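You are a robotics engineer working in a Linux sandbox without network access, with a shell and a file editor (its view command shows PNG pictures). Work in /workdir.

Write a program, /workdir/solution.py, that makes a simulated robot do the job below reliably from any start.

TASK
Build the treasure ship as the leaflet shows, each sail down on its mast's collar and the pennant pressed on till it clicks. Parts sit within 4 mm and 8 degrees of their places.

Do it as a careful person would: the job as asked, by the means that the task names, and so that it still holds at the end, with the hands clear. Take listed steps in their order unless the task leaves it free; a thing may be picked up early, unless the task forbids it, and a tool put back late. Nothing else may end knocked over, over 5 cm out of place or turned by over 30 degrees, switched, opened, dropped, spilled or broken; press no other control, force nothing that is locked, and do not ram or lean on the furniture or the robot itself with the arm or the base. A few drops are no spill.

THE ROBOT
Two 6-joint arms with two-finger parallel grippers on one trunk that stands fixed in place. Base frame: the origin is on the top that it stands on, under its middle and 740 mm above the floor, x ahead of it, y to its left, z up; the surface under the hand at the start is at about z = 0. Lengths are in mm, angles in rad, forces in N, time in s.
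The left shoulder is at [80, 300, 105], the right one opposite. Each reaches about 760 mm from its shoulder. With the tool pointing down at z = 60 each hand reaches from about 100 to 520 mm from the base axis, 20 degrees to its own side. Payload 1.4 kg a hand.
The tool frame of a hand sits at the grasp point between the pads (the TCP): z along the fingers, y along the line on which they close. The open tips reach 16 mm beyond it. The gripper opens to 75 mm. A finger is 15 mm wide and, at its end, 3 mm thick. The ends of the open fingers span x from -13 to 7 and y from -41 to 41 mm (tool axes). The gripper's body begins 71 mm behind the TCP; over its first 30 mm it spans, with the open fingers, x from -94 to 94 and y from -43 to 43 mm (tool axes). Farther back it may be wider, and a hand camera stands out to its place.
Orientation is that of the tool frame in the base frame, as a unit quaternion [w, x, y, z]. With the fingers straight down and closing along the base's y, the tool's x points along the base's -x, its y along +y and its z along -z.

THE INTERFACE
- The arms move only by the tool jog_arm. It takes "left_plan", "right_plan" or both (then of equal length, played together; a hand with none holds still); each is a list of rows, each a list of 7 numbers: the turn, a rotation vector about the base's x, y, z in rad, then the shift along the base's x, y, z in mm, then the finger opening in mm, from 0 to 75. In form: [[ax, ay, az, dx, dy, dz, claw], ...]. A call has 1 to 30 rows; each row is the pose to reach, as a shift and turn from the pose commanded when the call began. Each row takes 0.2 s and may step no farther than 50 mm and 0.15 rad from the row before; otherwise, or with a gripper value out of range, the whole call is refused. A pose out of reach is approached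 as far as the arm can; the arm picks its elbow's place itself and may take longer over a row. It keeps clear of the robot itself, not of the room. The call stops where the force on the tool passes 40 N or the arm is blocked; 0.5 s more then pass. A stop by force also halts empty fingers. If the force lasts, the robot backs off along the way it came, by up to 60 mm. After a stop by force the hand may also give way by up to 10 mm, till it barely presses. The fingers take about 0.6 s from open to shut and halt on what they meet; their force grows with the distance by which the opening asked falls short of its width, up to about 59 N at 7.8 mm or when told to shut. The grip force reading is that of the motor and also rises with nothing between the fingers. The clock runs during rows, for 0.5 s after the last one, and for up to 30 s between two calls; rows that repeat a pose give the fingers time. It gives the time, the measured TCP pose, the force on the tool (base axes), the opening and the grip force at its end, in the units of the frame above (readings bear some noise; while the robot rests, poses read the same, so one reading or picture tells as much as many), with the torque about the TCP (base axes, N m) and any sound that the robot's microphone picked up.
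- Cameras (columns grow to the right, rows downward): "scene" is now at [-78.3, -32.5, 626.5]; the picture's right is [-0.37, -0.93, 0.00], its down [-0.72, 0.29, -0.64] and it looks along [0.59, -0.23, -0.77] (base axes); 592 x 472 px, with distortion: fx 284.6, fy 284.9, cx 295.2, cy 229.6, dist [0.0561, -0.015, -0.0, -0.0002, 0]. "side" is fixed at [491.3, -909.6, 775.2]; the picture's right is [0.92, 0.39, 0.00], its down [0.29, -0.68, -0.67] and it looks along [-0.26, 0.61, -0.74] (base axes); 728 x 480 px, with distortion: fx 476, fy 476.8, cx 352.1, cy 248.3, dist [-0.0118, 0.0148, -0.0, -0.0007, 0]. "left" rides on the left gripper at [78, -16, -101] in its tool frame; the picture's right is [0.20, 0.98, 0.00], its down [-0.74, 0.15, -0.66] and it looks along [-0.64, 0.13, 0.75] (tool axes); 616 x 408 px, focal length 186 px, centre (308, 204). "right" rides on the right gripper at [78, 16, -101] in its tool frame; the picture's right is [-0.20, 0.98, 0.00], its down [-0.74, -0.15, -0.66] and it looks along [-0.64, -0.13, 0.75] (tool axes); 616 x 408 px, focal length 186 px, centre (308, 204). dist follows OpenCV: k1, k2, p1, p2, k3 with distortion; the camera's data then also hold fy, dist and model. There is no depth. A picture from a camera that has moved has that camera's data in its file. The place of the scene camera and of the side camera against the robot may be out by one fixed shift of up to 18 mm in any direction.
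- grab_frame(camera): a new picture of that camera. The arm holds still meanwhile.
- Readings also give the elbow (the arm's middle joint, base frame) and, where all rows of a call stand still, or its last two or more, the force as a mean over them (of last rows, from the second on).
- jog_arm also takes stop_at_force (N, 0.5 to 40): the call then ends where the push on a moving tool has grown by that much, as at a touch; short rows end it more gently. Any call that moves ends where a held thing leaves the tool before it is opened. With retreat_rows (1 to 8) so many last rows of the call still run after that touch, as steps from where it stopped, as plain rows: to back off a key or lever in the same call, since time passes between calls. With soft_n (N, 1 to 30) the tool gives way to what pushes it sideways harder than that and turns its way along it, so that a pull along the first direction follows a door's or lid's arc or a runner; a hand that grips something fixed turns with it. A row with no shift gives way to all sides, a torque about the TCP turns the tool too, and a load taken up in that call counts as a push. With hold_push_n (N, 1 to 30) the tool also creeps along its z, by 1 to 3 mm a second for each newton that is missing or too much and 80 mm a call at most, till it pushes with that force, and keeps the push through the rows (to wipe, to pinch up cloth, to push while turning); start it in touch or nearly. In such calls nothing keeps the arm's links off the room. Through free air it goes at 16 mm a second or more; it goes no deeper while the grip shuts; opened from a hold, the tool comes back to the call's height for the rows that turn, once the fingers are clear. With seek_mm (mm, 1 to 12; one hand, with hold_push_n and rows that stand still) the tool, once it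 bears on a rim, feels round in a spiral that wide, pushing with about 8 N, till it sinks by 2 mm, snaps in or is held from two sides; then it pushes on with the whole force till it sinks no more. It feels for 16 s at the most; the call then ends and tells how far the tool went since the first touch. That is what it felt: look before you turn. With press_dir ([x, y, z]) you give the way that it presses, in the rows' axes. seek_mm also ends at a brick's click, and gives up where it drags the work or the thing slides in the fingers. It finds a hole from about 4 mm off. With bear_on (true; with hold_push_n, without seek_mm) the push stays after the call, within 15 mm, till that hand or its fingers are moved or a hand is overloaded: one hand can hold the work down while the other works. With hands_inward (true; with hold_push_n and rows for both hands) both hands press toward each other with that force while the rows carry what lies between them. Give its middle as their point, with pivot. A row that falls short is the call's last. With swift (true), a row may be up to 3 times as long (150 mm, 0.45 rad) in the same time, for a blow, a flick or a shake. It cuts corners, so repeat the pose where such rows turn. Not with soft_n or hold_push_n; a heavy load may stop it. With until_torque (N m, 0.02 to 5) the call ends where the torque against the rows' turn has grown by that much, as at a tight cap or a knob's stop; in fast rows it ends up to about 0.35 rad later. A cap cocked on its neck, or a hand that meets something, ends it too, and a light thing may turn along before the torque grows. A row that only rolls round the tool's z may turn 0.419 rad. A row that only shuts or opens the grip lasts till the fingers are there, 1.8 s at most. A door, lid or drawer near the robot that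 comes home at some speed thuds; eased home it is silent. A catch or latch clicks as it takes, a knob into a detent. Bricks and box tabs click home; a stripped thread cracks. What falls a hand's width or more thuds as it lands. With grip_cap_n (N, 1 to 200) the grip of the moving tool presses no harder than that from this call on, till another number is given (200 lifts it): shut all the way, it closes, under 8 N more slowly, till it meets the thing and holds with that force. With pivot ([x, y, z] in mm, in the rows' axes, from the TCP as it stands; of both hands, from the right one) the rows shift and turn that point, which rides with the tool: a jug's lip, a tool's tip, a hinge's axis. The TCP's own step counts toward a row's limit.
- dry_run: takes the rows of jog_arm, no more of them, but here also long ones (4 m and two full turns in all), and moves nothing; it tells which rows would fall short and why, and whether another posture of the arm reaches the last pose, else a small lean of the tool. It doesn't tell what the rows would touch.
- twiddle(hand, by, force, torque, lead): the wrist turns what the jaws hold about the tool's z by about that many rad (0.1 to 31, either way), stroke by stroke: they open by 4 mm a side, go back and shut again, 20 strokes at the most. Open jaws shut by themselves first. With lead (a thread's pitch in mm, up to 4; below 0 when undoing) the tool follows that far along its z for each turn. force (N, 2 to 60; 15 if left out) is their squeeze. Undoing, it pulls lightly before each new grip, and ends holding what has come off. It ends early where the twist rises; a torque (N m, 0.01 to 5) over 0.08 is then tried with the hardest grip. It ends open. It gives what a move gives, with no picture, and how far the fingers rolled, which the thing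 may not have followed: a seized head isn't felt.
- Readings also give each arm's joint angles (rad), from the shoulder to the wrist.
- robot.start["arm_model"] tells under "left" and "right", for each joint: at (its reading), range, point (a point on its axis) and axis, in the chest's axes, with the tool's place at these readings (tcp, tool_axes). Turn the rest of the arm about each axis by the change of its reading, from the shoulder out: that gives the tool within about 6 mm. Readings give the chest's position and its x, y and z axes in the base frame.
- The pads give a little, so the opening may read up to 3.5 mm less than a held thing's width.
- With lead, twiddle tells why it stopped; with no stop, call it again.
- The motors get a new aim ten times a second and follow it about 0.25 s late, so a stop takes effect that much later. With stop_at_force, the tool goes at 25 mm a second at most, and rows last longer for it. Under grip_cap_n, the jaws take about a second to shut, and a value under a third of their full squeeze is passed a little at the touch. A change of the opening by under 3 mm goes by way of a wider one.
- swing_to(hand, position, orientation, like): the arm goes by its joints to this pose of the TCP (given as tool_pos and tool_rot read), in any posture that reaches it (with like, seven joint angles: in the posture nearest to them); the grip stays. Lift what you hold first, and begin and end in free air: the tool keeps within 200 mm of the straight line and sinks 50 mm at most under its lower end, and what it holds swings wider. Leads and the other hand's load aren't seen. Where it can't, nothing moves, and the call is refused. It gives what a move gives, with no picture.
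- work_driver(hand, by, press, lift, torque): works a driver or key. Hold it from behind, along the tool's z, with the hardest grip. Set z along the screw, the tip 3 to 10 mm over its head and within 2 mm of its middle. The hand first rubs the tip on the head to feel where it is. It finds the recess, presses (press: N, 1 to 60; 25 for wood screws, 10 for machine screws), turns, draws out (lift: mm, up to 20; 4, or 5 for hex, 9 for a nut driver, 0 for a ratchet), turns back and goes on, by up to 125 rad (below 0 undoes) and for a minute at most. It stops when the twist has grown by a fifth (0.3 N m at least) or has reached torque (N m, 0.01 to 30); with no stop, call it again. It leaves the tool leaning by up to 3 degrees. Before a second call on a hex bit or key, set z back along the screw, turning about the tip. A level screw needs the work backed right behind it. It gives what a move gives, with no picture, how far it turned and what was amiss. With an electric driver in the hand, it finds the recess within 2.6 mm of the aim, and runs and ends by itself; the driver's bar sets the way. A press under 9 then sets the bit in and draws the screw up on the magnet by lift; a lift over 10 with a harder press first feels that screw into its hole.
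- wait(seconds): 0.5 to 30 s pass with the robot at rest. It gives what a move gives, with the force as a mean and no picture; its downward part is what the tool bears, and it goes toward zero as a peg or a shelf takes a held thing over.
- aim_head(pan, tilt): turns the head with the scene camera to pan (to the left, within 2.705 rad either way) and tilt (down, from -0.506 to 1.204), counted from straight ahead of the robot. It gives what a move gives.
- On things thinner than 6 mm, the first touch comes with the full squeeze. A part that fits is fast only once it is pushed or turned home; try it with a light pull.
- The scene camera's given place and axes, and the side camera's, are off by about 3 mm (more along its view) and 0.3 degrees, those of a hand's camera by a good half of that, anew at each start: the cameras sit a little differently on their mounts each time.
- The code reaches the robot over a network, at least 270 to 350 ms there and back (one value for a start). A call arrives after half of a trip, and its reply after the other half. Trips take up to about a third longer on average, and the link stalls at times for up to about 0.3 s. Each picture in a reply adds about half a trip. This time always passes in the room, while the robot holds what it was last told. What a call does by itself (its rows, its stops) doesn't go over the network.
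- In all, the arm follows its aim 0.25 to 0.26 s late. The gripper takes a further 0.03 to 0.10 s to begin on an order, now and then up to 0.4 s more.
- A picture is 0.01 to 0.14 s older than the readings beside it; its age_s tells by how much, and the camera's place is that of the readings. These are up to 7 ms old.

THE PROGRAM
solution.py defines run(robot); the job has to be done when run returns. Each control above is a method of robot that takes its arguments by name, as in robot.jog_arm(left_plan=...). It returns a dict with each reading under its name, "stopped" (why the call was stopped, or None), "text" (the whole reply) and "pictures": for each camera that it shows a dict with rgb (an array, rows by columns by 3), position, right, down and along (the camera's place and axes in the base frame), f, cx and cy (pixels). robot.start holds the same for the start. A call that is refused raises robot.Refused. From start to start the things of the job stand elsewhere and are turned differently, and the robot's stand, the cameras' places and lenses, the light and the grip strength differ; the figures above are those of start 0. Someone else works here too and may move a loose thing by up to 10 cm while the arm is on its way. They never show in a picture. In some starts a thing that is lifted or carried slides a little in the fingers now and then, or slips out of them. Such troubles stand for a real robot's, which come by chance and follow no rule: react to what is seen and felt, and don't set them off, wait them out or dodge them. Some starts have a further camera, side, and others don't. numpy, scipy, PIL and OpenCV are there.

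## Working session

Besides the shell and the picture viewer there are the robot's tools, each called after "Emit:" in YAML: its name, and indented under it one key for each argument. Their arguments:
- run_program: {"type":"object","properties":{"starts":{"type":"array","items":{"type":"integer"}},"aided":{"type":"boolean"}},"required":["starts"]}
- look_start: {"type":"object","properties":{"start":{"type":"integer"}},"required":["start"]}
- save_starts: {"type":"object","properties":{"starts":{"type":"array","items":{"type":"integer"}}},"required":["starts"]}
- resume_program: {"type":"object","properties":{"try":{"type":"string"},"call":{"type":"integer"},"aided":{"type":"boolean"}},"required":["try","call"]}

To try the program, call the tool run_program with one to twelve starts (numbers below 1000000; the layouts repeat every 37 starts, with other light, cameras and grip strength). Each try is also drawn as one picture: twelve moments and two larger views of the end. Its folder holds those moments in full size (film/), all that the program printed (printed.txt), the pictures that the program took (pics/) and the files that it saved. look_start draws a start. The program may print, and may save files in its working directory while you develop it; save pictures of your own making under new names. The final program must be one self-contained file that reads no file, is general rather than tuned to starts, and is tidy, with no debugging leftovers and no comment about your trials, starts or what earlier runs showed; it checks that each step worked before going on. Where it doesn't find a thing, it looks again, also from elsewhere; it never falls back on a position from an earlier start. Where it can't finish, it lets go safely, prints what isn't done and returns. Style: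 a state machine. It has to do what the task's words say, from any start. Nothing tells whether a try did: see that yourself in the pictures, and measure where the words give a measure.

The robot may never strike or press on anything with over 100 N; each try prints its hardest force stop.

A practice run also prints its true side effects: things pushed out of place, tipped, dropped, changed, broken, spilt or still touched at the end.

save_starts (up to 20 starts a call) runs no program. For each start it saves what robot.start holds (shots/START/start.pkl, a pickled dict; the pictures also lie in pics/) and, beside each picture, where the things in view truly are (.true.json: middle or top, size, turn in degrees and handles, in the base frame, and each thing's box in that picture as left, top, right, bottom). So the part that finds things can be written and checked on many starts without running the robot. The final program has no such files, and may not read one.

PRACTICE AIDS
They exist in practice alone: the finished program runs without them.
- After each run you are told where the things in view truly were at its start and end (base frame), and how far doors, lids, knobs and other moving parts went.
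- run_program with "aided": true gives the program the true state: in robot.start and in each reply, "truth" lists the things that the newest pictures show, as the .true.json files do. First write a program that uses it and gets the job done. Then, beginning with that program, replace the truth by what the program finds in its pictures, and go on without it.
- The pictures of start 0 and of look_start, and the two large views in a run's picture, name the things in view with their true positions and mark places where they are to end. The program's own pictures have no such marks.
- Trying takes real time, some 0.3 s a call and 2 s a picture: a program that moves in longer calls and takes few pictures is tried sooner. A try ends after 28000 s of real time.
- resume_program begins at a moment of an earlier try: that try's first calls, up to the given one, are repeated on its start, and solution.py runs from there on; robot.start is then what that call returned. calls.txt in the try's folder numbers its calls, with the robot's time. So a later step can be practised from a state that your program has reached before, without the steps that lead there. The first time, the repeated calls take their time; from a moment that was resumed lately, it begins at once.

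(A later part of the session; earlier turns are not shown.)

```bash
cd /workdir; ls; wc -l src/*.py; cat src/85_handling.py src/90_job.py
```

```text
build.py
dev
lg
lk2
old
pics
runs
shots
solution.py
src
start0
tmp
    96 src/10_geometry.py
   123 src/20_arm.py
   158 src/40_shapes.py
   104 src/42_space.py
   184 src/45_parts.py
   229 src/50_sight.py
    93 src/52_spotting.py
   155 src/55_belief.py
    76 src/60_grasps.py
   370 src/70_rig.py
   287 src/75_survey.py
   198 src/80_plans.py
   196 src/85_handling.py
   225 src/90_job.py
  2494 total
# --------------------------------------------------------------------------
# Handling: taking a part, fitting it, laying it down, swinging it round a mast.
# --------------------------------------------------------------------------

GRIP = 32.0
POISE, LAG = 5.5, 4.2  # Heights in mm: over an entry while lining up, and behind the command once a part bears on something.
FEELERS = ((0, 0), (0, 0), (1, 0), (-1, 0), (0, 1), (0, -1), (2, 0), (-2, 0), (3, 0), (-3, 0))  # Along and across the line of sight.


def has_strayed(thing, pose):
    return norm(apply(thing.pose, thing.shape.corners) - apply(pose, thing.shape.corners)).max() > 16


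def back_off(rig, arm):
    rig.glide(arm, arm.tool.pose @ shift(0, 0, -STAND_OFF), 8)


def let_go(rig, arm):
    arm.held = None
    rig.set_fingers(arm, opening_for(arm.width, PLAY_TO_LEAVE))
    back_off(rig, arm)


def take(rig, move, rise):
    arm, thing, planned = move.arm, move.thing, move.thing.pose
    grasp = inverse(planned) @ move.source @ move.grasp
    arm.opening = opening_for(move.width, PLAY_TO_TAKE)
    rig.reach(arm, thing.pose @ grasp @ shift(0, 0, -STAND_OFF))
    if not rig.look(arm, thing)[0] >= SEEN:
        raise Unseen(thing)
    rig.check_landmarks()
    if has_strayed(thing, planned):
        raise Setback(f"the {thing.kind.name} has moved")
    for back in (STAND_OFF - 8, 22, 0, 0, 0):
        seen = rig.settle(arm, thing.pose @ grasp @ shift(0, 0, -back), thing)[0]
        error = (inverse(arm.tool.pose) @ thing.pose @ grasp)[:3, 3]
        if seen < SEEN - 0.12 or has_strayed(thing, planned):
            rig.glide(arm, arm.tool.pose @ shift(0, 0, back - STAND_OFF), 8)
            raise Unseen(thing)
        if norm(error) < 1.7:
            break
    rig.set_fingers(arm, 0, grip_cap_n=GRIP)
    note("grasp", error, arm.width, move.width)  # dev
    if arm.width < max(1.0, move.width - 3.5) or arm.width > move.width + 3:
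        rig.set_fingers(arm, opening_for(max(move.width, arm.width), PLAY_TO_TAKE))
        back_off(rig, arm)
        raise Dropped(thing)
    thing.local = thing.local @ grasp @ inverse(move.grasp)
    rig.note_held(thing, arm, move.grasp)
    rig.look(arm, thing)
    rig.glide(arm, shift(0, 0, rise + 4) @ arm.tool.pose, 6)
    rig.look(arm, thing)
    note("in hand", dd(thing.local, inverse(move.grasp)), arm.width)  # dev


def lower(rig, arm, seat, heights):
    """Lower a held part through heights over a seat till it bears on something; gives its height then."""
    thing = arm.held
    for height in heights:
        rig.glide(arm, shift(0, 0, height) @ seat @ inverse(thing.local), 3.5, WIGGLE)
        reached = thing.pose[2, 3] - seat[2, 3]
        note("lower", height, dd(thing.pose, seat))  # dev
        if reached - height > LAG:
            break
    return reached


class Fitting:
    """Puts a held part into its seat: lines it up by sight, feels whether it goes in, and tries beside if it doesn't."""

    def __init__(self, rig, arm, step, hull, bearer, yaw):
        self.rig, self.arm, self.thing, self.step, self.hull, self.bearer = rig, arm, arm.held, step, hull, bearer
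        self.seat = shift(step.seat) @ turn(2, yaw)

    def line(self, entry, aside):
        """The pose at the foot of the upright line on which the part passes an entry, so far aside."""
        first = self.step.entries[0]
        if entry == first:
            return shift(aside - first * Z) @ self.bearer.pose @ self.seat @ shift(first * Z)
        pose = self.hull.pose @ shift(self.bearer.local[:3, 3]) @ self.seat
        return nudged(pose, np.r_[0, 0, 0, np.cross(Z, aside) / (first - entry)])

    def poise(self, height, entry, aside):
        for _ in range(3):
            pose = shift(0, 0, height) @ self.line(entry, aside) @ inverse(self.thing.local)
            if self.rig.settle(self.arm, pose, self.hull, self.bearer, self.thing)[1] < SEEN - 0.05:
                raise Unseen(self.bearer)
            if self.arm.grip.unsure:
                self.look_across()
            error = difference(self.thing.pose, self.line(entry, aside))
            note("poise", height, error[:3], error[3:] / DEG)  # dev
            if norm(error[:2]) < (0.9 if height < entry + 10 else 3) and norm(error[3:]) < 1.5 * DEG:
                return

    def checkpoints(self, entry):
        """The heights at which to feel whether the part is still going down, till just over the next entry."""
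        end = next((lower_entry + POISE for lower_entry in self.step.entries if lower_entry < entry), None)
        heights = [entry - 7] + list(np.arange(entry - 14, (end or 0) + 3, -18))
        return heights + ([end] if end else [-6, -12])

    def look_across(self):
        """Let the other hand's camera see how the part sits in the fingers."""
        rig, arm, thing, other = self.rig, self.arm, self.thing, self.rig.other(self.arm)
        grip = arm.grip = arm.grip._replace(unsure=False)
        try:
            point_camera_at(rig, thing.shape, thing.pose, arms=[other], ignored=[thing], used=[arm.camera.pose[:3, 3]])
        except Setback:
            return
        arm.grip = grip._replace(doubt=grip.doubt + 0.5 * thing.play)
        own, across = (rig.look(looker, self.hull, self.bearer, thing)[2] for looker in (arm, other))
        arm.grip = Grip(thing.local, rig.belief.own_doubt(thing), False) if across >= SEEN else grip
        note("ACROSS", dd(arm.grip.local, grip.local))  # dev
        thing.local = arm.grip.local
        rig.park(other)
        if across < SEEN - 0.1 and not own > SEEN + 0.1:
            raise Setback(f"the {thing.kind.name} isn't held as it should be")

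    def has_clicked(self):
        return any(sound in self.rig.heard for sound in ("snap", "click"))

    def passes(self, entry):
        """Try to get the part past an entry, and after the last one home."""
        rig, arm, heights = self.rig, self.arm, self.checkpoints(entry)
        for attempt, (ahead, across) in enumerate(FEELERS):
            sight = unit(apply(self.line(entry, np.zeros(3)), self.step.clear * Z) - arm.camera.pose[:3, 3])
            forth = unit(sight * (1, 1, 0))
            aside = 1.5 * (ahead * forth + across * np.cross(Z, forth))
            self.poise(entry + POISE, entry, aside)
            reached = lower(rig, arm, self.line(entry, aside), heights)
            if self.thing.kind is PENNANT:
                for newtons in (5, 9, 14):
                    if not self.has_clicked() and -7 < reached < entry - 3:
                        rig.press(arm, newtons)
                if self.has_clicked():
                    return True
            elif -7 < reached < max(heights[-1] + POISE + 4, min(entry / 2, 6)):
                return True
            note("BLOCKED", reached, entry)  # dev
            arm.grip = arm.grip._replace(unsure=attempt % 6 == 0)
            rig.glide(arm, shift(0, 0, entry + POISE + 3 - reached) @ arm.tool.pose, 5)
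        return False

    def run(self):
        rig, arm, step, centred = self.rig, self.arm, self.step, np.zeros(3)
        rig.reach(arm, shift(0, 0, step.clear + HOVER) @ self.line(step.entries[0], centred) @ inverse(self.thing.local))
        if not rig.look(arm, self.hull, self.bearer, self.thing)[2] >= SEEN:
            arm.grip = arm.grip._replace(unsure=True)
        self.poise(step.clear + HOVER - 3, step.entries[0], centred)
        rig.heard = ""
        if not all(self.passes(entry) for entry in step.entries):
            raise Setback(f"the {step.name} doesn't go in")
        rig.press(arm, 0)
        rig.note_seated(self.thing, self.bearer, shift(step.seat) if self.thing.kind in MASTS else self.seat)


def lay_down(rig, arm, pose):
    thing = arm.held
    if rig.stand_at(thing.kind, pose):
        tray, stand, _ = rig.stand_at(thing.kind, pose)
        Fitting(rig, arm, stand, tray, tray, heading(pose) - heading(tray.pose)).run()
        rig.note_resting(thing, thing.pose)
    else:
        rig.reach(arm, shift(0, 0, LIFT) @ pose @ inverse(thing.local))
        rig.look(arm, thing)
        rig.settle(arm, shift(0, 0, HOVER) @ pose @ inverse(thing.local), thing)
        lower(rig, arm, pose, (2, -5, -10))
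        rig.press(arm, 0)
        rig.note_resting(thing, shift(*(thing.pose - pose)[:2, 3], 0) @ pose)
    let_go(rig, arm)
    if not rig.look(arm, thing)[0] >= SEEN:
        raise Unseen(thing)


def swing(rig, thing, stroke):
    """Push a sail or the pennant round its mast, the last bit by sight."""
    arm, way, goal = stroke.arm, np.sign(stroke.angle), heading(thing.local) + stroke.angle
    rig.set_fingers(arm, 0)
    rig.reach(arm, stroke_tools(thing.pose, stroke.axes, stroke.point, -way * RUN_UP) @ shift(0, 0, -STAND_OFF))
    if rig.look(arm, thing.parent, thing)[1] < SEEN:
        raise Unseen(thing)
    for back in (STAND_OFF / 2, 0):
        rig.settle(arm, stroke_tools(thing.pose, stroke.axes, stroke.point, -way * RUN_UP) @ shift(0, 0, -back), thing.parent, thing)
    start, pushed = thing.pose, -RUN_UP
    further = RUN_UP + way * wrap(goal - heading(thing.local)) - 8 * DEG
    for _ in range(6):
        angles = np.linspace(pushed, pushed + further, int(abs(further) / STROKE_STEP) + 2)[1:]
        rig.play(arm, [arm.aim_for(tool) for tool in stroke_tools(start, stroke.axes, stroke.point, way * angles)])
        thing.local = thing.local @ turn(2, way * (max(angles[-1], 0) - max(pushed, 0)))
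        rig.belief.loosen(thing, thing.play)
        seen = rig.look(arm, thing.parent, thing)[1]
        pushed, further = angles[-1], min(way * wrap(goal - heading(thing.local)), 10 * DEG)
        note("swung", pushed / DEG, heading(thing.local) / DEG)  # dev
        if further < 1.5 * DEG or not seen >= SEEN or pushed > abs(stroke.angle) + 15 * DEG:
            break
    rig.glide(arm, stroke_tools(start, stroke.axes, stroke.point, way * max(pushed - RUN_UP, -RUN_UP)), 4)
    back_off(rig, arm)
# --------------------------------------------------------------------------
# The job, as a state machine: each state does its work and returns the next one.
# --------------------------------------------------------------------------


class Shipwright:
    MOST_SETBACKS, MOST_MOVES, MOST_REVIEWS = 7, 14, 3
    TRUE_TO = 3.5 * DEG

    def __init__(self, robot):
        self.rig, self.hull, self.missing, self.loose = Rig(robot), None, [], []
        self.fitted, self.checked = {}, set()  # By the step's name: the part in its seat, and whether it was seen to be right.
        self.step, self.seat, self.move, self.setback, self.shunned = None, None, None, None, []
        self.setbacks, self.moves, self.reviews = Counter(), Counter(), 0

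    def run(self):
        state = self.survey
        while state:
            try:
                note("STATE", state.__name__, self.step and self.step.name)  # dev
                dev_save(self, state)  # dev
                state = state()
            except (Setback, self.rig.robot.Refused) as setback:
                print(f"{state.__name__}: {setback}")
                note("SETBACK", setback)  # dev
                self.setback = setback
                self.setbacks[self.step] += 1
                hopeless = self.hull is None or self.setbacks[self.step] > self.MOST_SETBACKS + 3
                state = self.finish if hopeless else self.recover

    # The states.

    def survey(self):
        self.missing = survey(self.rig)
        self.hull = next((thing for thing in self.rig.things if thing.kind is HULL), None)
        self.loose = [thing for thing in self.rig.things if thing.kind.vanes or thing.kind in MASTS]
        return self.choose if self.hull else self.finish

    def gather(self):
        """Before building, bring out a part that no hand would get at past the masts."""
        thing = self.loose[-1]
        self.step = [step for step in STEPS if step.kind is thing.kind][-1]
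        self.moves[self.step] += 1
        if thing in self.rig.things and self.moves[self.step] <= 4:
            self.move = plan_early_move(self.rig, thing, self.step, self.hull, self.shunned)
            if self.move:
                dev_move(self.move)  # dev
                return self.fetch
        self.loose.pop()
        return self.choose

    def choose(self):
        if self.loose:
            return self.gather
        step = next((step for step in STEPS if step.name not in self.checked and self.is_open(step)), None)
        if step is not self.step:
            self.step, self.shunned = step, []
        if step is None:
            return self.review
        if step.name in self.fitted:
            return self.check
        parts = [thing for thing in self.rig.things if thing.kind is step.kind and thing not in self.fitted.values()]
        if not parts:
            return self.search
        self.moves[step] += 1
        self.seat = self.bearer(step).pose @ shift(step.seat)
        self.move = plan_move(self.rig, parts, step, self.seat, self.shunned)
        dev_move(self.move)  # dev
        return self.fetch

    def search(self):
        Search(self.rig, self.missing, fallen=True).run(24)
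        if not any(thing.kind is self.step.kind and thing not in self.fitted.values() for thing in self.rig.things):
            self.setbacks[self.step] += 3
            raise Setback(f"the {self.step.name} isn't found")
        return self.choose

    def fetch(self):
        move = self.move
        self.shunned.append(move.source @ move.grasp)
        take(self.rig, move, LIFT if move.thing.parent is World else self.step.clear + HOVER)
        return self.fit if move.last else self.lay_down

    def lay_down(self):
        lay_down(self.rig, self.move.arm, self.move.target)
        self.shunned = []
        return self.choose

    def fit(self):
        move, bearer = self.move, self.bearer(self.step)
        yaw = heading(inverse(self.seat) @ move.target)
        Fitting(self.rig, move.arm, self.step, self.hull, bearer, yaw).run()
        self.fitted[self.step.name] = move.thing
        let_go(self.rig, move.arm)
        return self.check

    def check(self):
        thing = self.fitted[self.step.name]
        if not self.is_seen(thing):
            raise Unseen(thing)
        if not self.is_seated(self.step):
            self.undo(thing)
            raise Setback(f"the {self.step.name} doesn't sit right")
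        if not self.is_true(thing):
            return self.trim
        self.checked.add(self.step.name)
        return self.choose

    def trim(self):
        thing = self.fitted[self.step.name]
        self.moves[self.step] += 1
        stroke = plan_stroke(self.rig, thing)
        if stroke:
            swing(self.rig, thing, stroke)
        elif self.is_true(thing, 1.8):
            self.checked.add(self.step.name)
        else:
            self.undo(thing)
            raise Setback(f"no hand gets at the {self.step.name} to swing it")
        return self.choose

    def review(self):
        """Look the ship over from two sides; whatever is in doubt is checked again."""
        self.reviews += 1
        things, seen, used = list(self.fitted.values()), set(), []
        points = np.vstack([apply(thing.pose, thing.shape.skin[::30]) for thing in things + [self.hull]])
        for _ in range(2):
            arm = point_camera(self.rig, points, np.ones(len(points)), 280, used=used)
            seen.update(thing for thing, quality in zip(things, self.rig.look(arm, self.hull, *things)[1:]) if quality >= SEEN)
            used.append(arm.camera.pose[:3, 3])
        doubtful = {step.name for step in STEPS if step.name in self.checked
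                    and not (self.fitted[step.name] in seen and self.is_seated(step) and self.is_true(self.fitted[step.name], 1.4))}
        note("doubtful", doubtful)  # dev
        self.checked -= doubtful
        return self.choose if doubtful and self.reviews < self.MOST_REVIEWS else self.finish

    def recover(self):
        """Get the hands clear and empty, and look for whatever went missing."""
        rig, lost = self.rig, getattr(self.setback, "thing", None)
        holder = next((arm for arm in rig.arms.values() if arm.held), None)
        if holder:
            self.draw_out(holder)
        for thing, quality in list(rig.landmarks.items()):
            if thing is lost or quality < GONE:
                find_fixture_again(rig, thing)
        if holder and lost in rig.landmarks and self.move.last and self.setbacks[self.step] < 3:
            return self.fit
        if holder:
            self.put_aside(holder)
        if lost and lost not in rig.landmarks and (isinstance(self.setback, Dropped) or not self.is_seen(lost)):
            self.seek(lost)
        return self.choose

    def finish(self):
        for arm in self.rig.arms.values():
            with contextlib.suppress(Setback, self.rig.robot.Refused):
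                if arm.held:
                    self.draw_out(arm)
                    self.put_aside(arm)
                self.rig.park(arm)
        undone = [step.name for step in STEPS if step.name not in self.checked]
        print("Not done: " + ", ".join(undone) if undone else "The ship is built.")
        dev_end(self)  # dev

    # What the states share.

    def bearer(self, step):
        return self.fitted.get(step.bearer) if step.bearer else self.hull

    def is_open(self, step):
        return self.bearer(step) and self.setbacks[step] <= self.MOST_SETBACKS and self.moves[step] <= self.MOST_MOVES

    def is_seated(self, step):
        local = self.fitted[step.name].local
        return norm(local[:3, 3] - step.seat) < 4 and lean(local) < 7 * DEG

    def is_true(self, thing, leniency=1.0):
        return not thing.kind.vanes or abs(heading(thing.local)) < self.TRUE_TO * leniency

    def is_seen(self, thing):
        """Whether a thing is where it should be, as seen from here or else from other places."""
        rig, used = self.rig, []
        watched = [other for other in (thing.parent, thing) if other in rig.things]
        arm = min(rig.arms.values(), key=lambda arm: norm(arm.tool.pose[:3, 3] - thing.middle))
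        for _ in range(3):
            if used or norm(arm.tool.pose[:3, 3] - thing.middle) > 200:
                arm = point_camera_at(rig, thing.shape, thing.pose, ignored=[thing], used=used)
            if rig.look(arm, *watched)[-1] >= SEEN:
                return True
            used.append(arm.camera.pose[:3, 3])
        return False

    def undo(self, thing):
        """Take the step that fitted this part as not done, and those that build on it."""
        for name, other in list(self.fitted.items()):
            if thing in (other, other.parent):
                del self.fitted[name]
                self.checked.discard(name)

    def seek(self, thing):
        """Look for a thing around where it was last known to be."""
        self.undo(thing)
        self.rig.things.remove(thing)
        self.missing.append(thing)
        self.shunned = []
        Search(self.rig, self.missing, fallen=True, around=thing.middle).run(9)

    def draw_out(self, arm):
        """Lift what an arm holds clear of the place where it was to go."""
        step, above = self.step, self.move.target[:3, 3] + LIFT * Z
        if self.move.last:
            above = apply(self.bearer(step).pose, step.seat) + (step.clear + HOVER) * Z
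        way = above - arm.held.pose[:3, 3]
        if way[2] > 0 and norm(way[:2]) < 25:
            self.rig.glide(arm, shift(way * Z) @ arm.tool.pose, 6)

    def put_aside(self, arm):
        """Lay down what an arm holds: at a free spot, or else where it came from."""
        pose = place_to_leave(self.rig, arm)
        lay_down(self.rig, arm, self.move.source if pose is None or lean(pose) > lean(self.move.source) + 0.3 else pose)


def run(robot):
    robot = Spy(robot)  # dev
    Shipwright(robot).run()
```

```bash
cd /workdir; cat src/20_arm.py
```

```text
# --------------------------------------------------------------------------
# The arm: kinematics and shape. Joint angles are counted as on the right arm.
# --------------------------------------------------------------------------

SIDES = {"left": 1, "right": -1}
JOINT_LOW = np.array([-2.58, -1.535, 0.55, -1.535, -1.535, -2.059])
JOINT_HIGH = np.array([2.58, 2.059, 3.05, 1.535, 1.535, 2.059])
JOINT_AXES = ((2, 1), (1, 1), (1, 1), (1, 1), (2, -1), (0, 1))
SHOULDER, UPPER_ARM, FOREARM, WRIST = (20, 0, 105), 264.0, (245, 0, 60), 74.0
STRETCHED = math.atan2(FOREARM[2], FOREARM[0])
TOOL = shift(166.1, 0, -44.0) @ turn(1, math.pi / 2)
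LINKS = (shift(*SHOULDER), shift(0, 0, UPPER_ARM) @ turn(1, -math.pi / 2), shift(*FOREARM),
         shift(WRIST, 0, 0), np.eye(4), TOOL)
WIDE_OPEN = 75.0


def arm_base(side):
    return np.array([60.0, 300.0 * SIDES[side], 0.0])


def link_frames(side, joints):
    """The frame behind each joint, and last the tool's."""
    joints = np.asarray(joints, float)
    pose, frames = shift(arm_base(side)), []
    for i, (axis, sign) in enumerate(JOINT_AXES):
        frames.append(pose @ turn(axis, sign * joints[..., i]))
        pose = frames[-1] @ LINKS[i]
    return frames + [pose]


def forward(side, joints):
    return link_frames(side, joints)[-1]


def jacobian(side, joints):
    frames = link_frames(side, joints)
    axes = np.array([sign * frame[:3, axis] for frame, (axis, sign) in zip(frames, JOINT_AXES)])
    levers = frames[-1][:3, 3] - np.array([frame[:3, 3] for frame in frames[:6]])
    return np.vstack([np.cross(axes, levers).T, axes.T])


def solve_joints(side, pose):
    """The joint angles for tool poses; for one that is too far away, those of the stretched arm."""
    wrist = pose @ inverse(TOOL)
    offset = wrist[..., :3, 3] - arm_base(side)
    swing = np.arctan2(offset[..., 1], offset[..., 0])
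    axes = turn(2, -swing) @ wrist
    pitch = np.arctan2(-axes[..., 2, 0], axes[..., 0, 0])
    pitch = wrap(pitch - math.pi / 2) + math.pi / 2
    sway = -np.arcsin(np.clip(axes[..., 1, 0], -1, 1))
    rest = turn(2, sway) @ turn(1, -pitch) @ axes
    roll = np.arctan2(rest[..., 2, 1], rest[..., 1, 1])
    out = norm(offset[..., :2]) - SHOULDER[0] - WRIST * np.cos(pitch)
    up = offset[..., 2] - SHOULDER[2] + WRIST * np.sin(pitch)
    fore = norm(FOREARM)
    cosine = (out ** 2 + up ** 2 - UPPER_ARM ** 2 - fore ** 2) / (2 * UPPER_ARM * fore)
    bend = np.arccos(np.clip(cosine, -1, 1))
    lift = np.arctan2(out, up) - np.arctan2(fore * np.sin(bend), UPPER_ARM + fore * np.cos(bend))
    elbow = bend + STRETCHED
    return np.stack([swing, lift, elbow, pitch + math.pi / 2 - lift - elbow, sway, roll], -1)


def joint_room(joints):
    """The least room to a joint limit; below 0, one is passed."""
    return np.minimum(joints - JOINT_LOW, JOINT_HIGH - joints).min(-1)


def tool_pose(position, azimuth, pitch):
    """The tool pointing down, raised by pitch toward the azimuth."""
    return shift(position) @ turn(2, azimuth) @ turn(1, math.pi - np.asarray(pitch))


def camera_mount(side):
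    s = SIDES[side]
    along = unit(np.array([-0.6433, 0.1328 * s, 0.7540]))
    right = unit(np.cross(along, Z))
    return make_pose([77.65, -16.0 * s, -101.15], np.array([right, np.cross(along, right), along]).T)


# A finger's sections, from its root to its tip: z, the x of its slanted edge, the y of its inner and outer face.
FINGER = np.array([(-53, -66.3, 3.5, 24.2), (-11.5, -28.6, 0.8, 7.4), (15, -6, 0.1, 2.7)])
FINGER_EDGE = 6.2


def finger_section(z):
    return np.interp(z, FINGER[:, 0], FINGER[:, 1]), np.interp(z, FINGER[:, 0], FINGER[:, 3])


def finger_balls():
    """One finger as balls (x, z, radius) that touch the plane of its pad."""
    for z in (14.4, 9.5, 3, -5, -15, -27, -41, -55):
        edge, thickness = finger_section(z)
        for x in np.linspace(edge + thickness / 2, FINGER_EDGE - thickness / 2, 3 if z > 5 else 4):
            yield x, z, thickness / 2


FINGER_BALLS = np.array(list(finger_balls()) + [(-80, -57, 12)])
PALM_BALLS = np.array([(x, y, -76, 17) for x in (-80, -56, -31, -6) for y in (-30, 0, 30)]
                      + [(-44, 0, z, 32) for z in (-110, -140, -170)] + [(-82, 0, -98, 16)])


def hand_balls(side, opening):
    """Balls (x, y, z, radius) in the tool frame that cover the gripper and its camera."""
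    x, z, r = FINGER_BALLS.T
    s = SIDES[side]
    fingers = [np.c_[x, sign * (opening / 2 + r), z, r] for sign in (1, -1)]
    stalk = [(x, -s * (x + 44) * 0.14, -120, 8) for x in (0, 15, 30, 45, 60)]
    camera = [(86 + 2 * k * s, -18 * s + 10 * k, -112, 18) for k in (-1, 1)]
    return np.vstack(fingers + [PALM_BALLS, stalk, camera])


LINK_BALLS = {1: np.array([(0, 0, z, r) for z, r in ((70, 36), (125, 36), (180, 42), (230, 52), (264, 55))]),
              2: np.array([(x, 0, 60, r) for x, r in ((30, 52), (85, 36), (135, 34), (185, 34), (245, 44))]),
              3: np.array([(25, 0, 45, 38), (74, 0, 62, 40)])}


def carried(pose, balls):
    points = apply(pose, balls[:, :3])
    return np.concatenate([points, np.broadcast_to(balls[:, 3:], points.shape[:-1] + (1,))], -1)


def link_balls(frames):
    return np.concatenate([carried(frames[i], balls) for i, balls in LINK_BALLS.items()], -2)
```

```bash
cd /workdir; cat src/70_rig.py
```

```text
# --------------------------------------------------------------------------
# The robot at work: moving its arms and looking at things that it knows.
# --------------------------------------------------------------------------

# Friction holds each joint anywhere within this band about its command; a fading shake frees it.
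FRICTION_BAND = np.array([6, 13, -14, 10, 6, 7]) * 1e-3
SETTLE, WIGGLE = np.linspace(2.0, 0.5, 9), np.linspace(2.0, 0.8, 6)
STIFFNESS = np.array([80, 80, 80, 10, 10, 10]) * 1e3  # N mm / rad
TOOL_JITTER = spread(1.4, 1.4, 0.4, 0.4)
READY_ERROR = 3.0  # How far the tool is from where it is read while the arm stands ready; elsewhere it is more.
RAISED, FOLDED = np.array([0, -0.25, 1.5, 1.3, 0, 0]), np.array([0, -0.45, 1.33, 1.3, 0, 0])
SEEN, GONE = 0.45, 0.22  # Qualities of a fit.
SQUARED_UP = np.diag([0.7, 0.4, 0.7, 0.5 * DEG, 0.8 * DEG, 0.5 * DEG]) ** 2
SLIP = np.diag([3.5, 0.15, 3.5, 0.5 * DEG, 6 * DEG, 0.5 * DEG]) ** 2
TRUST = 0.01  # The weight of a picture of a thing in the hand.
Grip = namedtuple("Grip", "local doubt unsure")  # How a thing was last known to sit in the hand.


class Setback(Exception):
    """A step didn't work."""


class Blocked(Setback):
    """An arm met something that wasn't foreseen."""


class Unseen(Setback):
    def __init__(self, thing):
        super().__init__(f"the {thing.kind.name} isn't seen where it should be")
        self.thing = thing


class Dropped(Setback):
    def __init__(self, thing):
        super().__init__(f"the {thing.kind.name} has got away from the fingers")
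        self.thing = thing


class Thing(Node):
    """A part or a fixture. Its play is how far a knock or a slip may move it between two looks."""

    def __init__(self, kind):
        super().__init__(np.eye(4))
        self.kind, self.shape, self.play = kind, kind.shape, np.zeros((6, 6))

    @property
    def middle(self):
        return apply(self.pose, self.shape.middle)


def resting_doubt(kind, pose, up, tilt):
    """The doubt of a thing that may slide and turn where it rests; only parts may also rise and lean."""
    spin = 0.01 if kind.folds == Kind.ROUND and lean(pose) < 0.3 else 250 / kind.shape.radius
    rock = 1.0 if kind.pinches else 0.01
    foot = np.r_[apply(pose, kind.shape.middle)[:2], apply(pose, kind.shape.corners)[:, 2].min()]
    return about(foot, pose, spread(4, up * rock, tilt * rock, spin))


class Arm:
    def __init__(self, side, belief, reply):
        self.side, self.belief, self.held, self.grip, self.casts = side, belief, None, None, []
        foot = belief.reset(Node(shift(arm_base(side))), spread(35, 12, 0.3, 0.1))
        self.linkage = belief.reset(Linkage(side, foot), Linkage.DOUBT)
        self.tool = belief.reset(Node(np.eye(4), self.linkage), TOOL_JITTER)
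        axes = in_base_axes(camera_mount(side))
        self.camera = belief.reset(Node(camera_mount(side), self.tool), axes @ spread(1.5, 3.5, 0.2, 0.2) @ axes.T)
        self.read(reply)
        doubt, ready_place = belief.doubt(self.linkage, World), np.diag([READY_ERROR ** -2] * 3 + [0] * 3)
        belief.learn(self.linkage, World, doubt, self.linkage.pose, np.linalg.inv(np.linalg.inv(doubt) + ready_place))
        self.aim, self.sag = self.linkage.joints, np.zeros(6)
        self.command, self.opening = forward(side, self.aim), min(self.width, WIDE_OPEN)

    def read(self, reply):
        w, x, y, z = reply[self.side + "_tool_rot"]
        self.read_pose(make_pose(reply[self.side + "_tool_pos"], Rotation.from_quat([x, y, z, w]).as_matrix()))
        self.width = reply[self.side + "_grip_width"]

    def read_pose(self, pose):
        joints = solve_joints(self.side, pose)
        self.belief.fade(self.tool, math.exp(-norm((joints - self.linkage.joints) * JOINT_WEIGHTS) / 300), TOOL_JITTER)
        self.linkage.read(joints)

    @property
    def joints(self):
        """The joint angles of a faultless arm with the tool where it truly is."""
        return solve_joints(self.side, self.tool.pose)

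    def solve(self, poses):
        """The joint angles for tool poses, and the room that they leave both in truth and as read.

        The arm's control gets unsteady where it reads the elbow as much straighter than it is, and with the wrist over the foot.
        """
        joints, read = solve_joints(self.side, poses), self.linkage.joints_for(poses) - self.linkage.errors[:6]
        steady = (read[..., 2] - STRETCHED) / (joints[..., 2] - STRETCHED + 1e-6) - 0.58
        outward = norm((poses @ inverse(TOOL))[..., :2, 3] - arm_base(self.side)[:2]) / 150 - 0.4
        return joints, np.minimum.reduce([joint_room(joints), joint_room(read), steady, outward])

    def aim_for(self, pose):
        return self.linkage.reading_for(pose @ inverse(self.tool.local)) - self.sag

    def rows(self, poses):
        return [np.r_[np.roll(difference(pose, self.command), 3), self.opening].tolist() for pose in poses]

    def gripper(self):
        return gripper_shape(round(self.width / 2) * 2), self.tool.pose

    def hand(self):
        load = carried(self.held.local, self.held.kind.balls) if self.held else NO_BALLS
        return np.vstack([hand_balls(self.side, max(self.opening, self.width)), load])

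    def balls(self, joints=None):
        frames = link_frames(self.side, self.joints if joints is None else joints)
        return np.vstack([link_balls(frames), carried(frames[-1], self.hand())])


def eased(start, end, count):
    """So many points from start to end, closer together at both."""
    pace = np.minimum(np.minimum(np.arange(1, count + 1), np.arange(count, 0, -1)), 3)
    return start + np.outer(np.cumsum(pace) / pace.sum(), end - start)


class Rig:
    def __init__(self, robot):
        self.robot, self.belief, self.heard, self.chance = robot, Belief(), "", np.random.default_rng(0)
        self.things, self.unexplored, self.table = [], [], None
        self.landmarks = {}  # From the end of the survey on: how well the hull and each tray were last seen.
        self.barriers = [block(72, 200, 16, shift(arm_base(side))) for side in SIDES]
        self.arms = {side: Arm(side, self.belief, robot.start) for side in SIDES}

    def other(self, arm):
        return next(other for other in self.arms.values() if other is not arm)

    def obstacles(self, *ignored):
        return self.bodies(*ignored) + self.barriers

    def bodies(self, *ignored):
        return [(thing.shape, thing.pose) for thing in self.things if thing not in ignored]

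    def space(self, arm):
        return Space(arm, arm.hand(), self.obstacles(arm.held) + self.unexplored, self.other(arm).balls() + (0, 0, 0, 15))

    def stands(self, kind):
        """The trays' pegs, holes or slots that keep a kind upright: the tray, the way in, and the pose there."""
        return [(tray, stand, tray.pose @ shift(stand.seat)) for tray in self.things for stand in STANDS
                if stand.kind is kind and stand.bearer == tray.kind.name]

    def stand_at(self, kind, pose):
        return next((found for found in self.stands(kind) if norm((found[2] - pose)[:3, 3]) < 8 and lean(pose) < 0.3), None)

    def note_resting(self, thing, pose):
        """Take a thing as resting at about this pose. Beside a rim, a part may lean on that or stand on either side of it."""
        thing.local, thing.parent, thing.play = pose, World, resting_doubt(thing.kind, pose, 1.0, 3.5)
        stand, skin = self.stand_at(thing.kind, pose), np.maximum(apply(pose, thing.shape.skin), (-np.inf, -np.inf, TRAY_FLOOR + 6))
        propped = not stand and shape_gaps(np.insert(skin, 3, 0, axis=1), self.bodies(thing)).min() < 5
        self.belief.reset(thing, resting_doubt(thing.kind, pose, *((4.5, 5.0) if propped else (0.25, 0.8))))
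        if thing not in self.things:
            self.things.append(thing)
        if stand and thing.kind is RUDDER:
            self.note_seated(thing, stand[0], shift(stand[1].seat))
            thing.play = 0.02 * thing.play

    def note_held(self, thing, arm, grasp):
        """Take a thing as held. The pads have squared it up; it may yet slide along them and turn between them."""
        error = difference(inverse(arm.tool.pose) @ thing.pose @ grasp, np.eye(4))
        thing.local, thing.parent = nudged(np.eye(4), error * (1, 0, 1, 0, 1, 0)) @ inverse(grasp), arm.tool
        thing.play, axes = about(np.zeros(3), thing.local, SLIP), in_base_axes(thing.local)
        rolled = axes @ spread(0, 0, 0, 7 * (thing.kind is PENNANT)) @ axes.T
        arm.held, arm.grip = thing, Grip(thing.local, about(np.zeros(3), thing.local, SQUARED_UP) + rolled, thing.kind in (PENNANT, RUDDER))
        self.belief.reset(thing, arm.grip.doubt)

    def note_seated(self, thing, bearer, seat):
        """Take a thing as sitting in its seat, where a mast may lean and what sits on a mast may swing."""
        thing.local, thing.parent = seat, bearer
        if thing.kind in MASTS:
            thing.play = about(apply(seat, 12 * Z), seat, spread(0.3, 0.1, 1.5, 0.01))
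        else:
            thing.play = spread(0.5, 0.5, 1.2, 7 if thing.kind.vanes else 0.01 if thing.kind is BARREL else 1.5)
        self.belief.reset(thing, thing.play)

    def play(self, arm, aims, shakes=(), **options):
        """Go through joint aims, one to a row, the last of them shaken by so many friction bands."""
        joints = np.array(aims)
        joints[len(joints) - len(shakes):] += np.outer(np.multiply(shakes, (-1) ** np.arange(len(shakes))), FRICTION_BAND)
        poses = [arm.command]
        for pose in forward(arm.side, np.vstack([joints, aims[-1]]).clip(JOINT_LOW, JOINT_HIGH)):
            step = difference(pose, poses[-1])
            count = int(max(norm(step[:3]) / 49, norm(step[3:]) / 0.145)) + 1
            poses += [nudged(poses[-1], step * (i + 1) / count) for i in range(count)]
        for first in range(1, len(poses), 30):
            chunk = poses[first:first + 30]
            reply = self.robot.jog_arm(**{arm.side + "_plan": arm.rows(chunk)}, **options)
            self.heard += reply["text"]
            self.belief.fade(arm.tool, 0.98, TOOL_JITTER)
            arm.read(reply)
            arm.command, arm.aim = chunk[-1], aims[-1]
            stopped = reply["stopped"] or ("out of reach" in reply["text"] and "out of reach")
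            if stopped:
                arm.aim = arm.linkage.joints
                arm.command = forward(arm.side, arm.aim)
            if arm.held and (arm.width < 1 or "left the tool" in reply["text"]):
                thing, arm.held = arm.held, None
                raise Dropped(thing)
            if stopped:
                raise Blocked(f"the {arm.side} arm stopped: {stopped}")

    def glide(self, arm, pose, pace=12.0, shakes=(), **options):
        """Move the tool in a straight line, by so many mm a row, then shake it to rest."""
        start, aim = forward(arm.side, arm.aim), arm.aim_for(pose)
        step = difference(forward(arm.side, aim), start)
        count = int(max(norm(step[:3]), 150 * norm(step[3:])) / pace) + 1
        aims = [solve_joints(arm.side, nudged(start, step * i / count)) for i in range(1, count)]
        self.play(arm, aims + [aim] * max(1, len(shakes)), shakes, **options)

    def settle(self, arm, pose, *things):
        """Glide to a pose in free air, look at things from there, and note how far the arm sags."""
        self.glide(arm, pose, 7, SETTLE)
        seen = self.look(arm, *things)
        arm.sag += 0.35 * (np.clip(arm.linkage.joints - arm.aim, -0.012, 0.012) - arm.sag)
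        note("sag", (arm.linkage.joints - arm.aim) * 1e3)  # dev
        return seen

    def press(self, arm, newtons):
        """Press what an arm holds straight down from where it is; with no force, ease off."""
        joints = arm.linkage.joints
        wrench = -newtons * np.r_[Z, np.cross(arm.held.pose[:3, 3] - arm.tool.pose[:3, 3], Z)]
        aim = joints - arm.sag + wrench @ jacobian(arm.side, joints) / STIFFNESS
        self.play(arm, [*np.linspace(arm.aim, aim, 4)[1:]] + [aim] * 5, WIGGLE)

    def check_landmarks(self):
        for thing, quality in self.landmarks.items():
            if quality < GONE:
                raise Unseen(thing)

    def balks(self, arm, pose):
        """Whether the robot would keep a hand from coming to this pose, as too near to itself."""
        if Space(arm, hand_balls(arm.side, WIDE_OPEN), []).gaps_to_robot(arm.aim_for(pose))[0].min() > 55:
            return False
        self.park(self.other(arm), arm.solve(pose)[0])
        approach = [arm.aim_for(pose @ shift(0, 0, -back)) for back in (STAND_OFF, STAND_OFF / 2)]
        approach += [arm.aim_for(shift(aside) @ pose) for aside in np.vstack([level(circle(8, corners=4), -3), LIFT * Z])]
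        corners = [arm.aim] + [RAISED + aim * np.eye(6)[0] for aim in (arm.aim, approach[0])] + [approach[0]]
        aims = np.vstack([np.linspace(a, b, 8)[1:] for a, b in zip(corners, corners[1:])] + approach)
        text = self.robot.dry_run(**{arm.side + "_plan": arm.rows(forward(arm.side, aims))})["text"]
        return "body" in text

    def travel(self, arm, joints):
        """Go round all that stands in the way."""
        self.check_landmarks()
        space = self.space(arm)
        route = next(filter(None, (space.path(arm.joints, joints, margin, self.chance) for margin in (28, 14, 8))), None)
        if route is None:
            raise Setback(f"no free way for the {arm.side} arm")
        self.follow(arm, route)

    def follow(self, arm, route):
        aims = []
        for start, end in zip(route, route[1:]):
            poses = forward(arm.side, np.linspace(start, end, 9))
            steps = np.array([difference(b, a) for a, b in zip(poses, poses[1:])])
            count = int(8 * max(norm(steps[:, :3]).max() / 40, norm(steps[:, 3:]).max() / 0.135)) + 3
            aims += [arm.aim_for(pose) for pose in forward(arm.side, eased(start, end, count))]
        try:
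            self.play(arm, aims)
        except Blocked:
            reached = norm((aims - arm.aim) * JOINT_WEIGHTS).argmin()
            ahead = forward(arm.side, aims[min(reached + 2, len(aims) - 1)])
            self.play(arm, aims[reached::-1])
            self.unexplored.append(block(20, 20, 20, ahead))
            raise

    def reach(self, arm, pose):
        """Get the other arm out of the way, then travel to a pose."""
        joints, room = arm.solve(pose)
        self.park(self.other(arm), joints)
        if room < 0.02 or self.space(arm).gap(joints) < -4:
            raise Setback(f"the {arm.side} hand can't get there")
        self.travel(arm, joints)

    def park(self, arm, goal=None, widest=1.3):
        """Raise an arm and swing it as far aside as the table goes, clear of the other arm and of that one's goal."""
        swings, other = np.outer(np.linspace(widest, 0.1, 9), np.eye(6)[0] * SIDES[arm.side]), self.other(arm)
        postures, hand = np.vstack([RAISED + swings, FOLDED + swings]), np.vstack([hand_balls(arm.side, WIDE_OPEN), arm.hand()])
        to_room = np.minimum(Space(arm, hand, self.barriers).gap(postures), 25)
        to_other = np.minimum(Space(arm, hand, [], np.vstack([other.balls(), other.balls(goal)]) + (0, 0, 0, 40)).gaps(postures), 25)
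        parked = postures[(to_room + to_other.mean(1) + 0.1 * to_other.min(1)).argmax()]
        if np.abs(arm.joints - parked).max() > 0.15:
            self.travel(arm, parked)

    def set_fingers(self, arm, opening, **options):
        arm.opening = opening
        self.play(arm, [arm.aim], **options)

    def hand_view(self, arm):
        view = View(self.robot.grab_frame(camera=arm.side)["pictures"][arm.side])
        arm.read_pose(view.pose @ inverse(camera_mount(arm.side)))
        view.pose = arm.camera.pose
        arm.casts.append(0.8 * view.cast_at(apply(arm.tool.pose, arm.gripper()[0].skin), "any"))
        view.balance(np.median(arm.casts, axis=0))
        return view

    def screens(self, *ignored):
        """All that may hide something from a camera."""
        return self.bodies(*ignored) + [arm.gripper() for arm in self.arms.values()]

    def look(self, arm, *things, view=None):
        """Measure the landmarks near a hand's camera, then these things; gives how well each of them was seen."""
        view = view or self.hand_view(arm)
        near = [thing for kind in LANDMARKS for thing in self.things if thing.kind is kind
                and norm((thing.middle - view.eye)[:2]) < 150 + view.pose[2, 3]]
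        found = {thing: self.measure_held(view, arm) if thing is arm.held else self.measure(view, arm.camera, thing)
                 for thing in dict.fromkeys(near + list(things))}
        self.landmarks.update({thing: found[thing] for thing in near if thing in self.landmarks and not math.isnan(found[thing])})
        dev_look(self, arm, view, found)  # dev
        return [found[thing] for thing in things]

    def measure(self, view, camera, thing):
        """Fit a thing to a view and learn from it. Gives the quality of the fit, or nan where too little shows."""
        view.pose, screens = camera.pose, self.screens(thing)
        doubt = self.belief.doubt(thing, camera) + sighting_slack(view.eye, thing.pose, thing.shape)
        axes, chosen = in_base_axes(thing.parent.pose), None
        for share in (0.003, 1.0, 6.0):
            wider = doubt + share * axes @ thing.play @ axes.T
            sighting = fit_shape(view, thing.shape, thing.pose, wider, screens)
            if chosen is None or sighting.quality > chosen[0].quality + 0.07:
                chosen = sighting, share, wider
            if sighting.count == 0 or sighting.quality > (0.8 if share < 1 and thing.kind.pinches else 0.62):
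                break
        sighting, share, wider = chosen
        if sighting.count < (20 if thing.kind.pinches else 90):
            return math.nan
        quality = sighting.quality - (0.015 * share if thing.kind.pinches else 0.15 * min(share, 1))
        if quality >= SEEN:
            self.belief.loosen(thing, share * thing.play)
            self.belief.learn(thing, camera, wider, sighting.pose, sighting.covariance)
        DEV['share'][thing] = share  # dev
        return quality

    def measure_held(self, view, arm):
        """Fit what a hand holds to its own camera's view. All such views err alike, so each replaces the last."""
        thing, grip, axes, chosen = arm.held, arm.grip, in_base_axes(arm.tool.pose), None
        view.pose, thing.local = arm.camera.pose, grip.local
        for share in (0.03, 1.0, 6.0):
            doubt = axes @ (grip.doubt + share * thing.play) @ axes.T
            sighting = fit_shape(view, thing.shape, thing.pose, doubt, self.screens(thing))
            if chosen is None or sighting.quality + sighting.telltale > 1.2 * (chosen.quality + chosen.telltale) + 0.04:
                chosen, evidence = sighting, Evidence(sighting, thing.pose, doubt, TRUST)
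            if sighting.count == 0 or sighting.quality + sighting.telltale > 1.45:
                break
        if chosen.count < 20:
            return math.nan
        if chosen.quality >= SEEN:
            firm, slid = (evidence.weighed(axes @ (grip.doubt + share * thing.play) @ axes.T) for share in (0, 1.5))
            slipped = slid[0] > firm[0] + 1.5
            DEV['odds'] = slid[0] - firm[0]; DEV['share'][thing] = float(slipped)  # dev
            _, step, doubt = slid if slipped else firm
            thing.move(axes.T @ step)
            self.belief.reset(thing, axes.T @ doubt @ axes)
            if slipped:
                arm.grip = Grip(thing.local, axes.T @ doubt @ axes, True)
        return chosen.quality

    def calibrate_camera(self, arm):
        """Find out from the fingers in its picture how a hand's camera sits on its mount."""
        view = self.hand_view(arm)
        doubt = self.belief.doubt(arm.tool, arm.camera) + spread(0.2, 0.2, 0.2, 0.2)
        sighting = fit_shape(view, gripper_shape(round(arm.width)), arm.tool.pose, doubt)
        if sighting.quality >= SEEN:
            self.belief.learn(arm.tool, arm.camera, doubt, sighting.pose, sighting.covariance)
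        note("fingers", arm.side, sighting.quality, difference(arm.camera.local, camera_mount(arm.side))[:3])  # dev
        return sighting.quality >= SEEN
```

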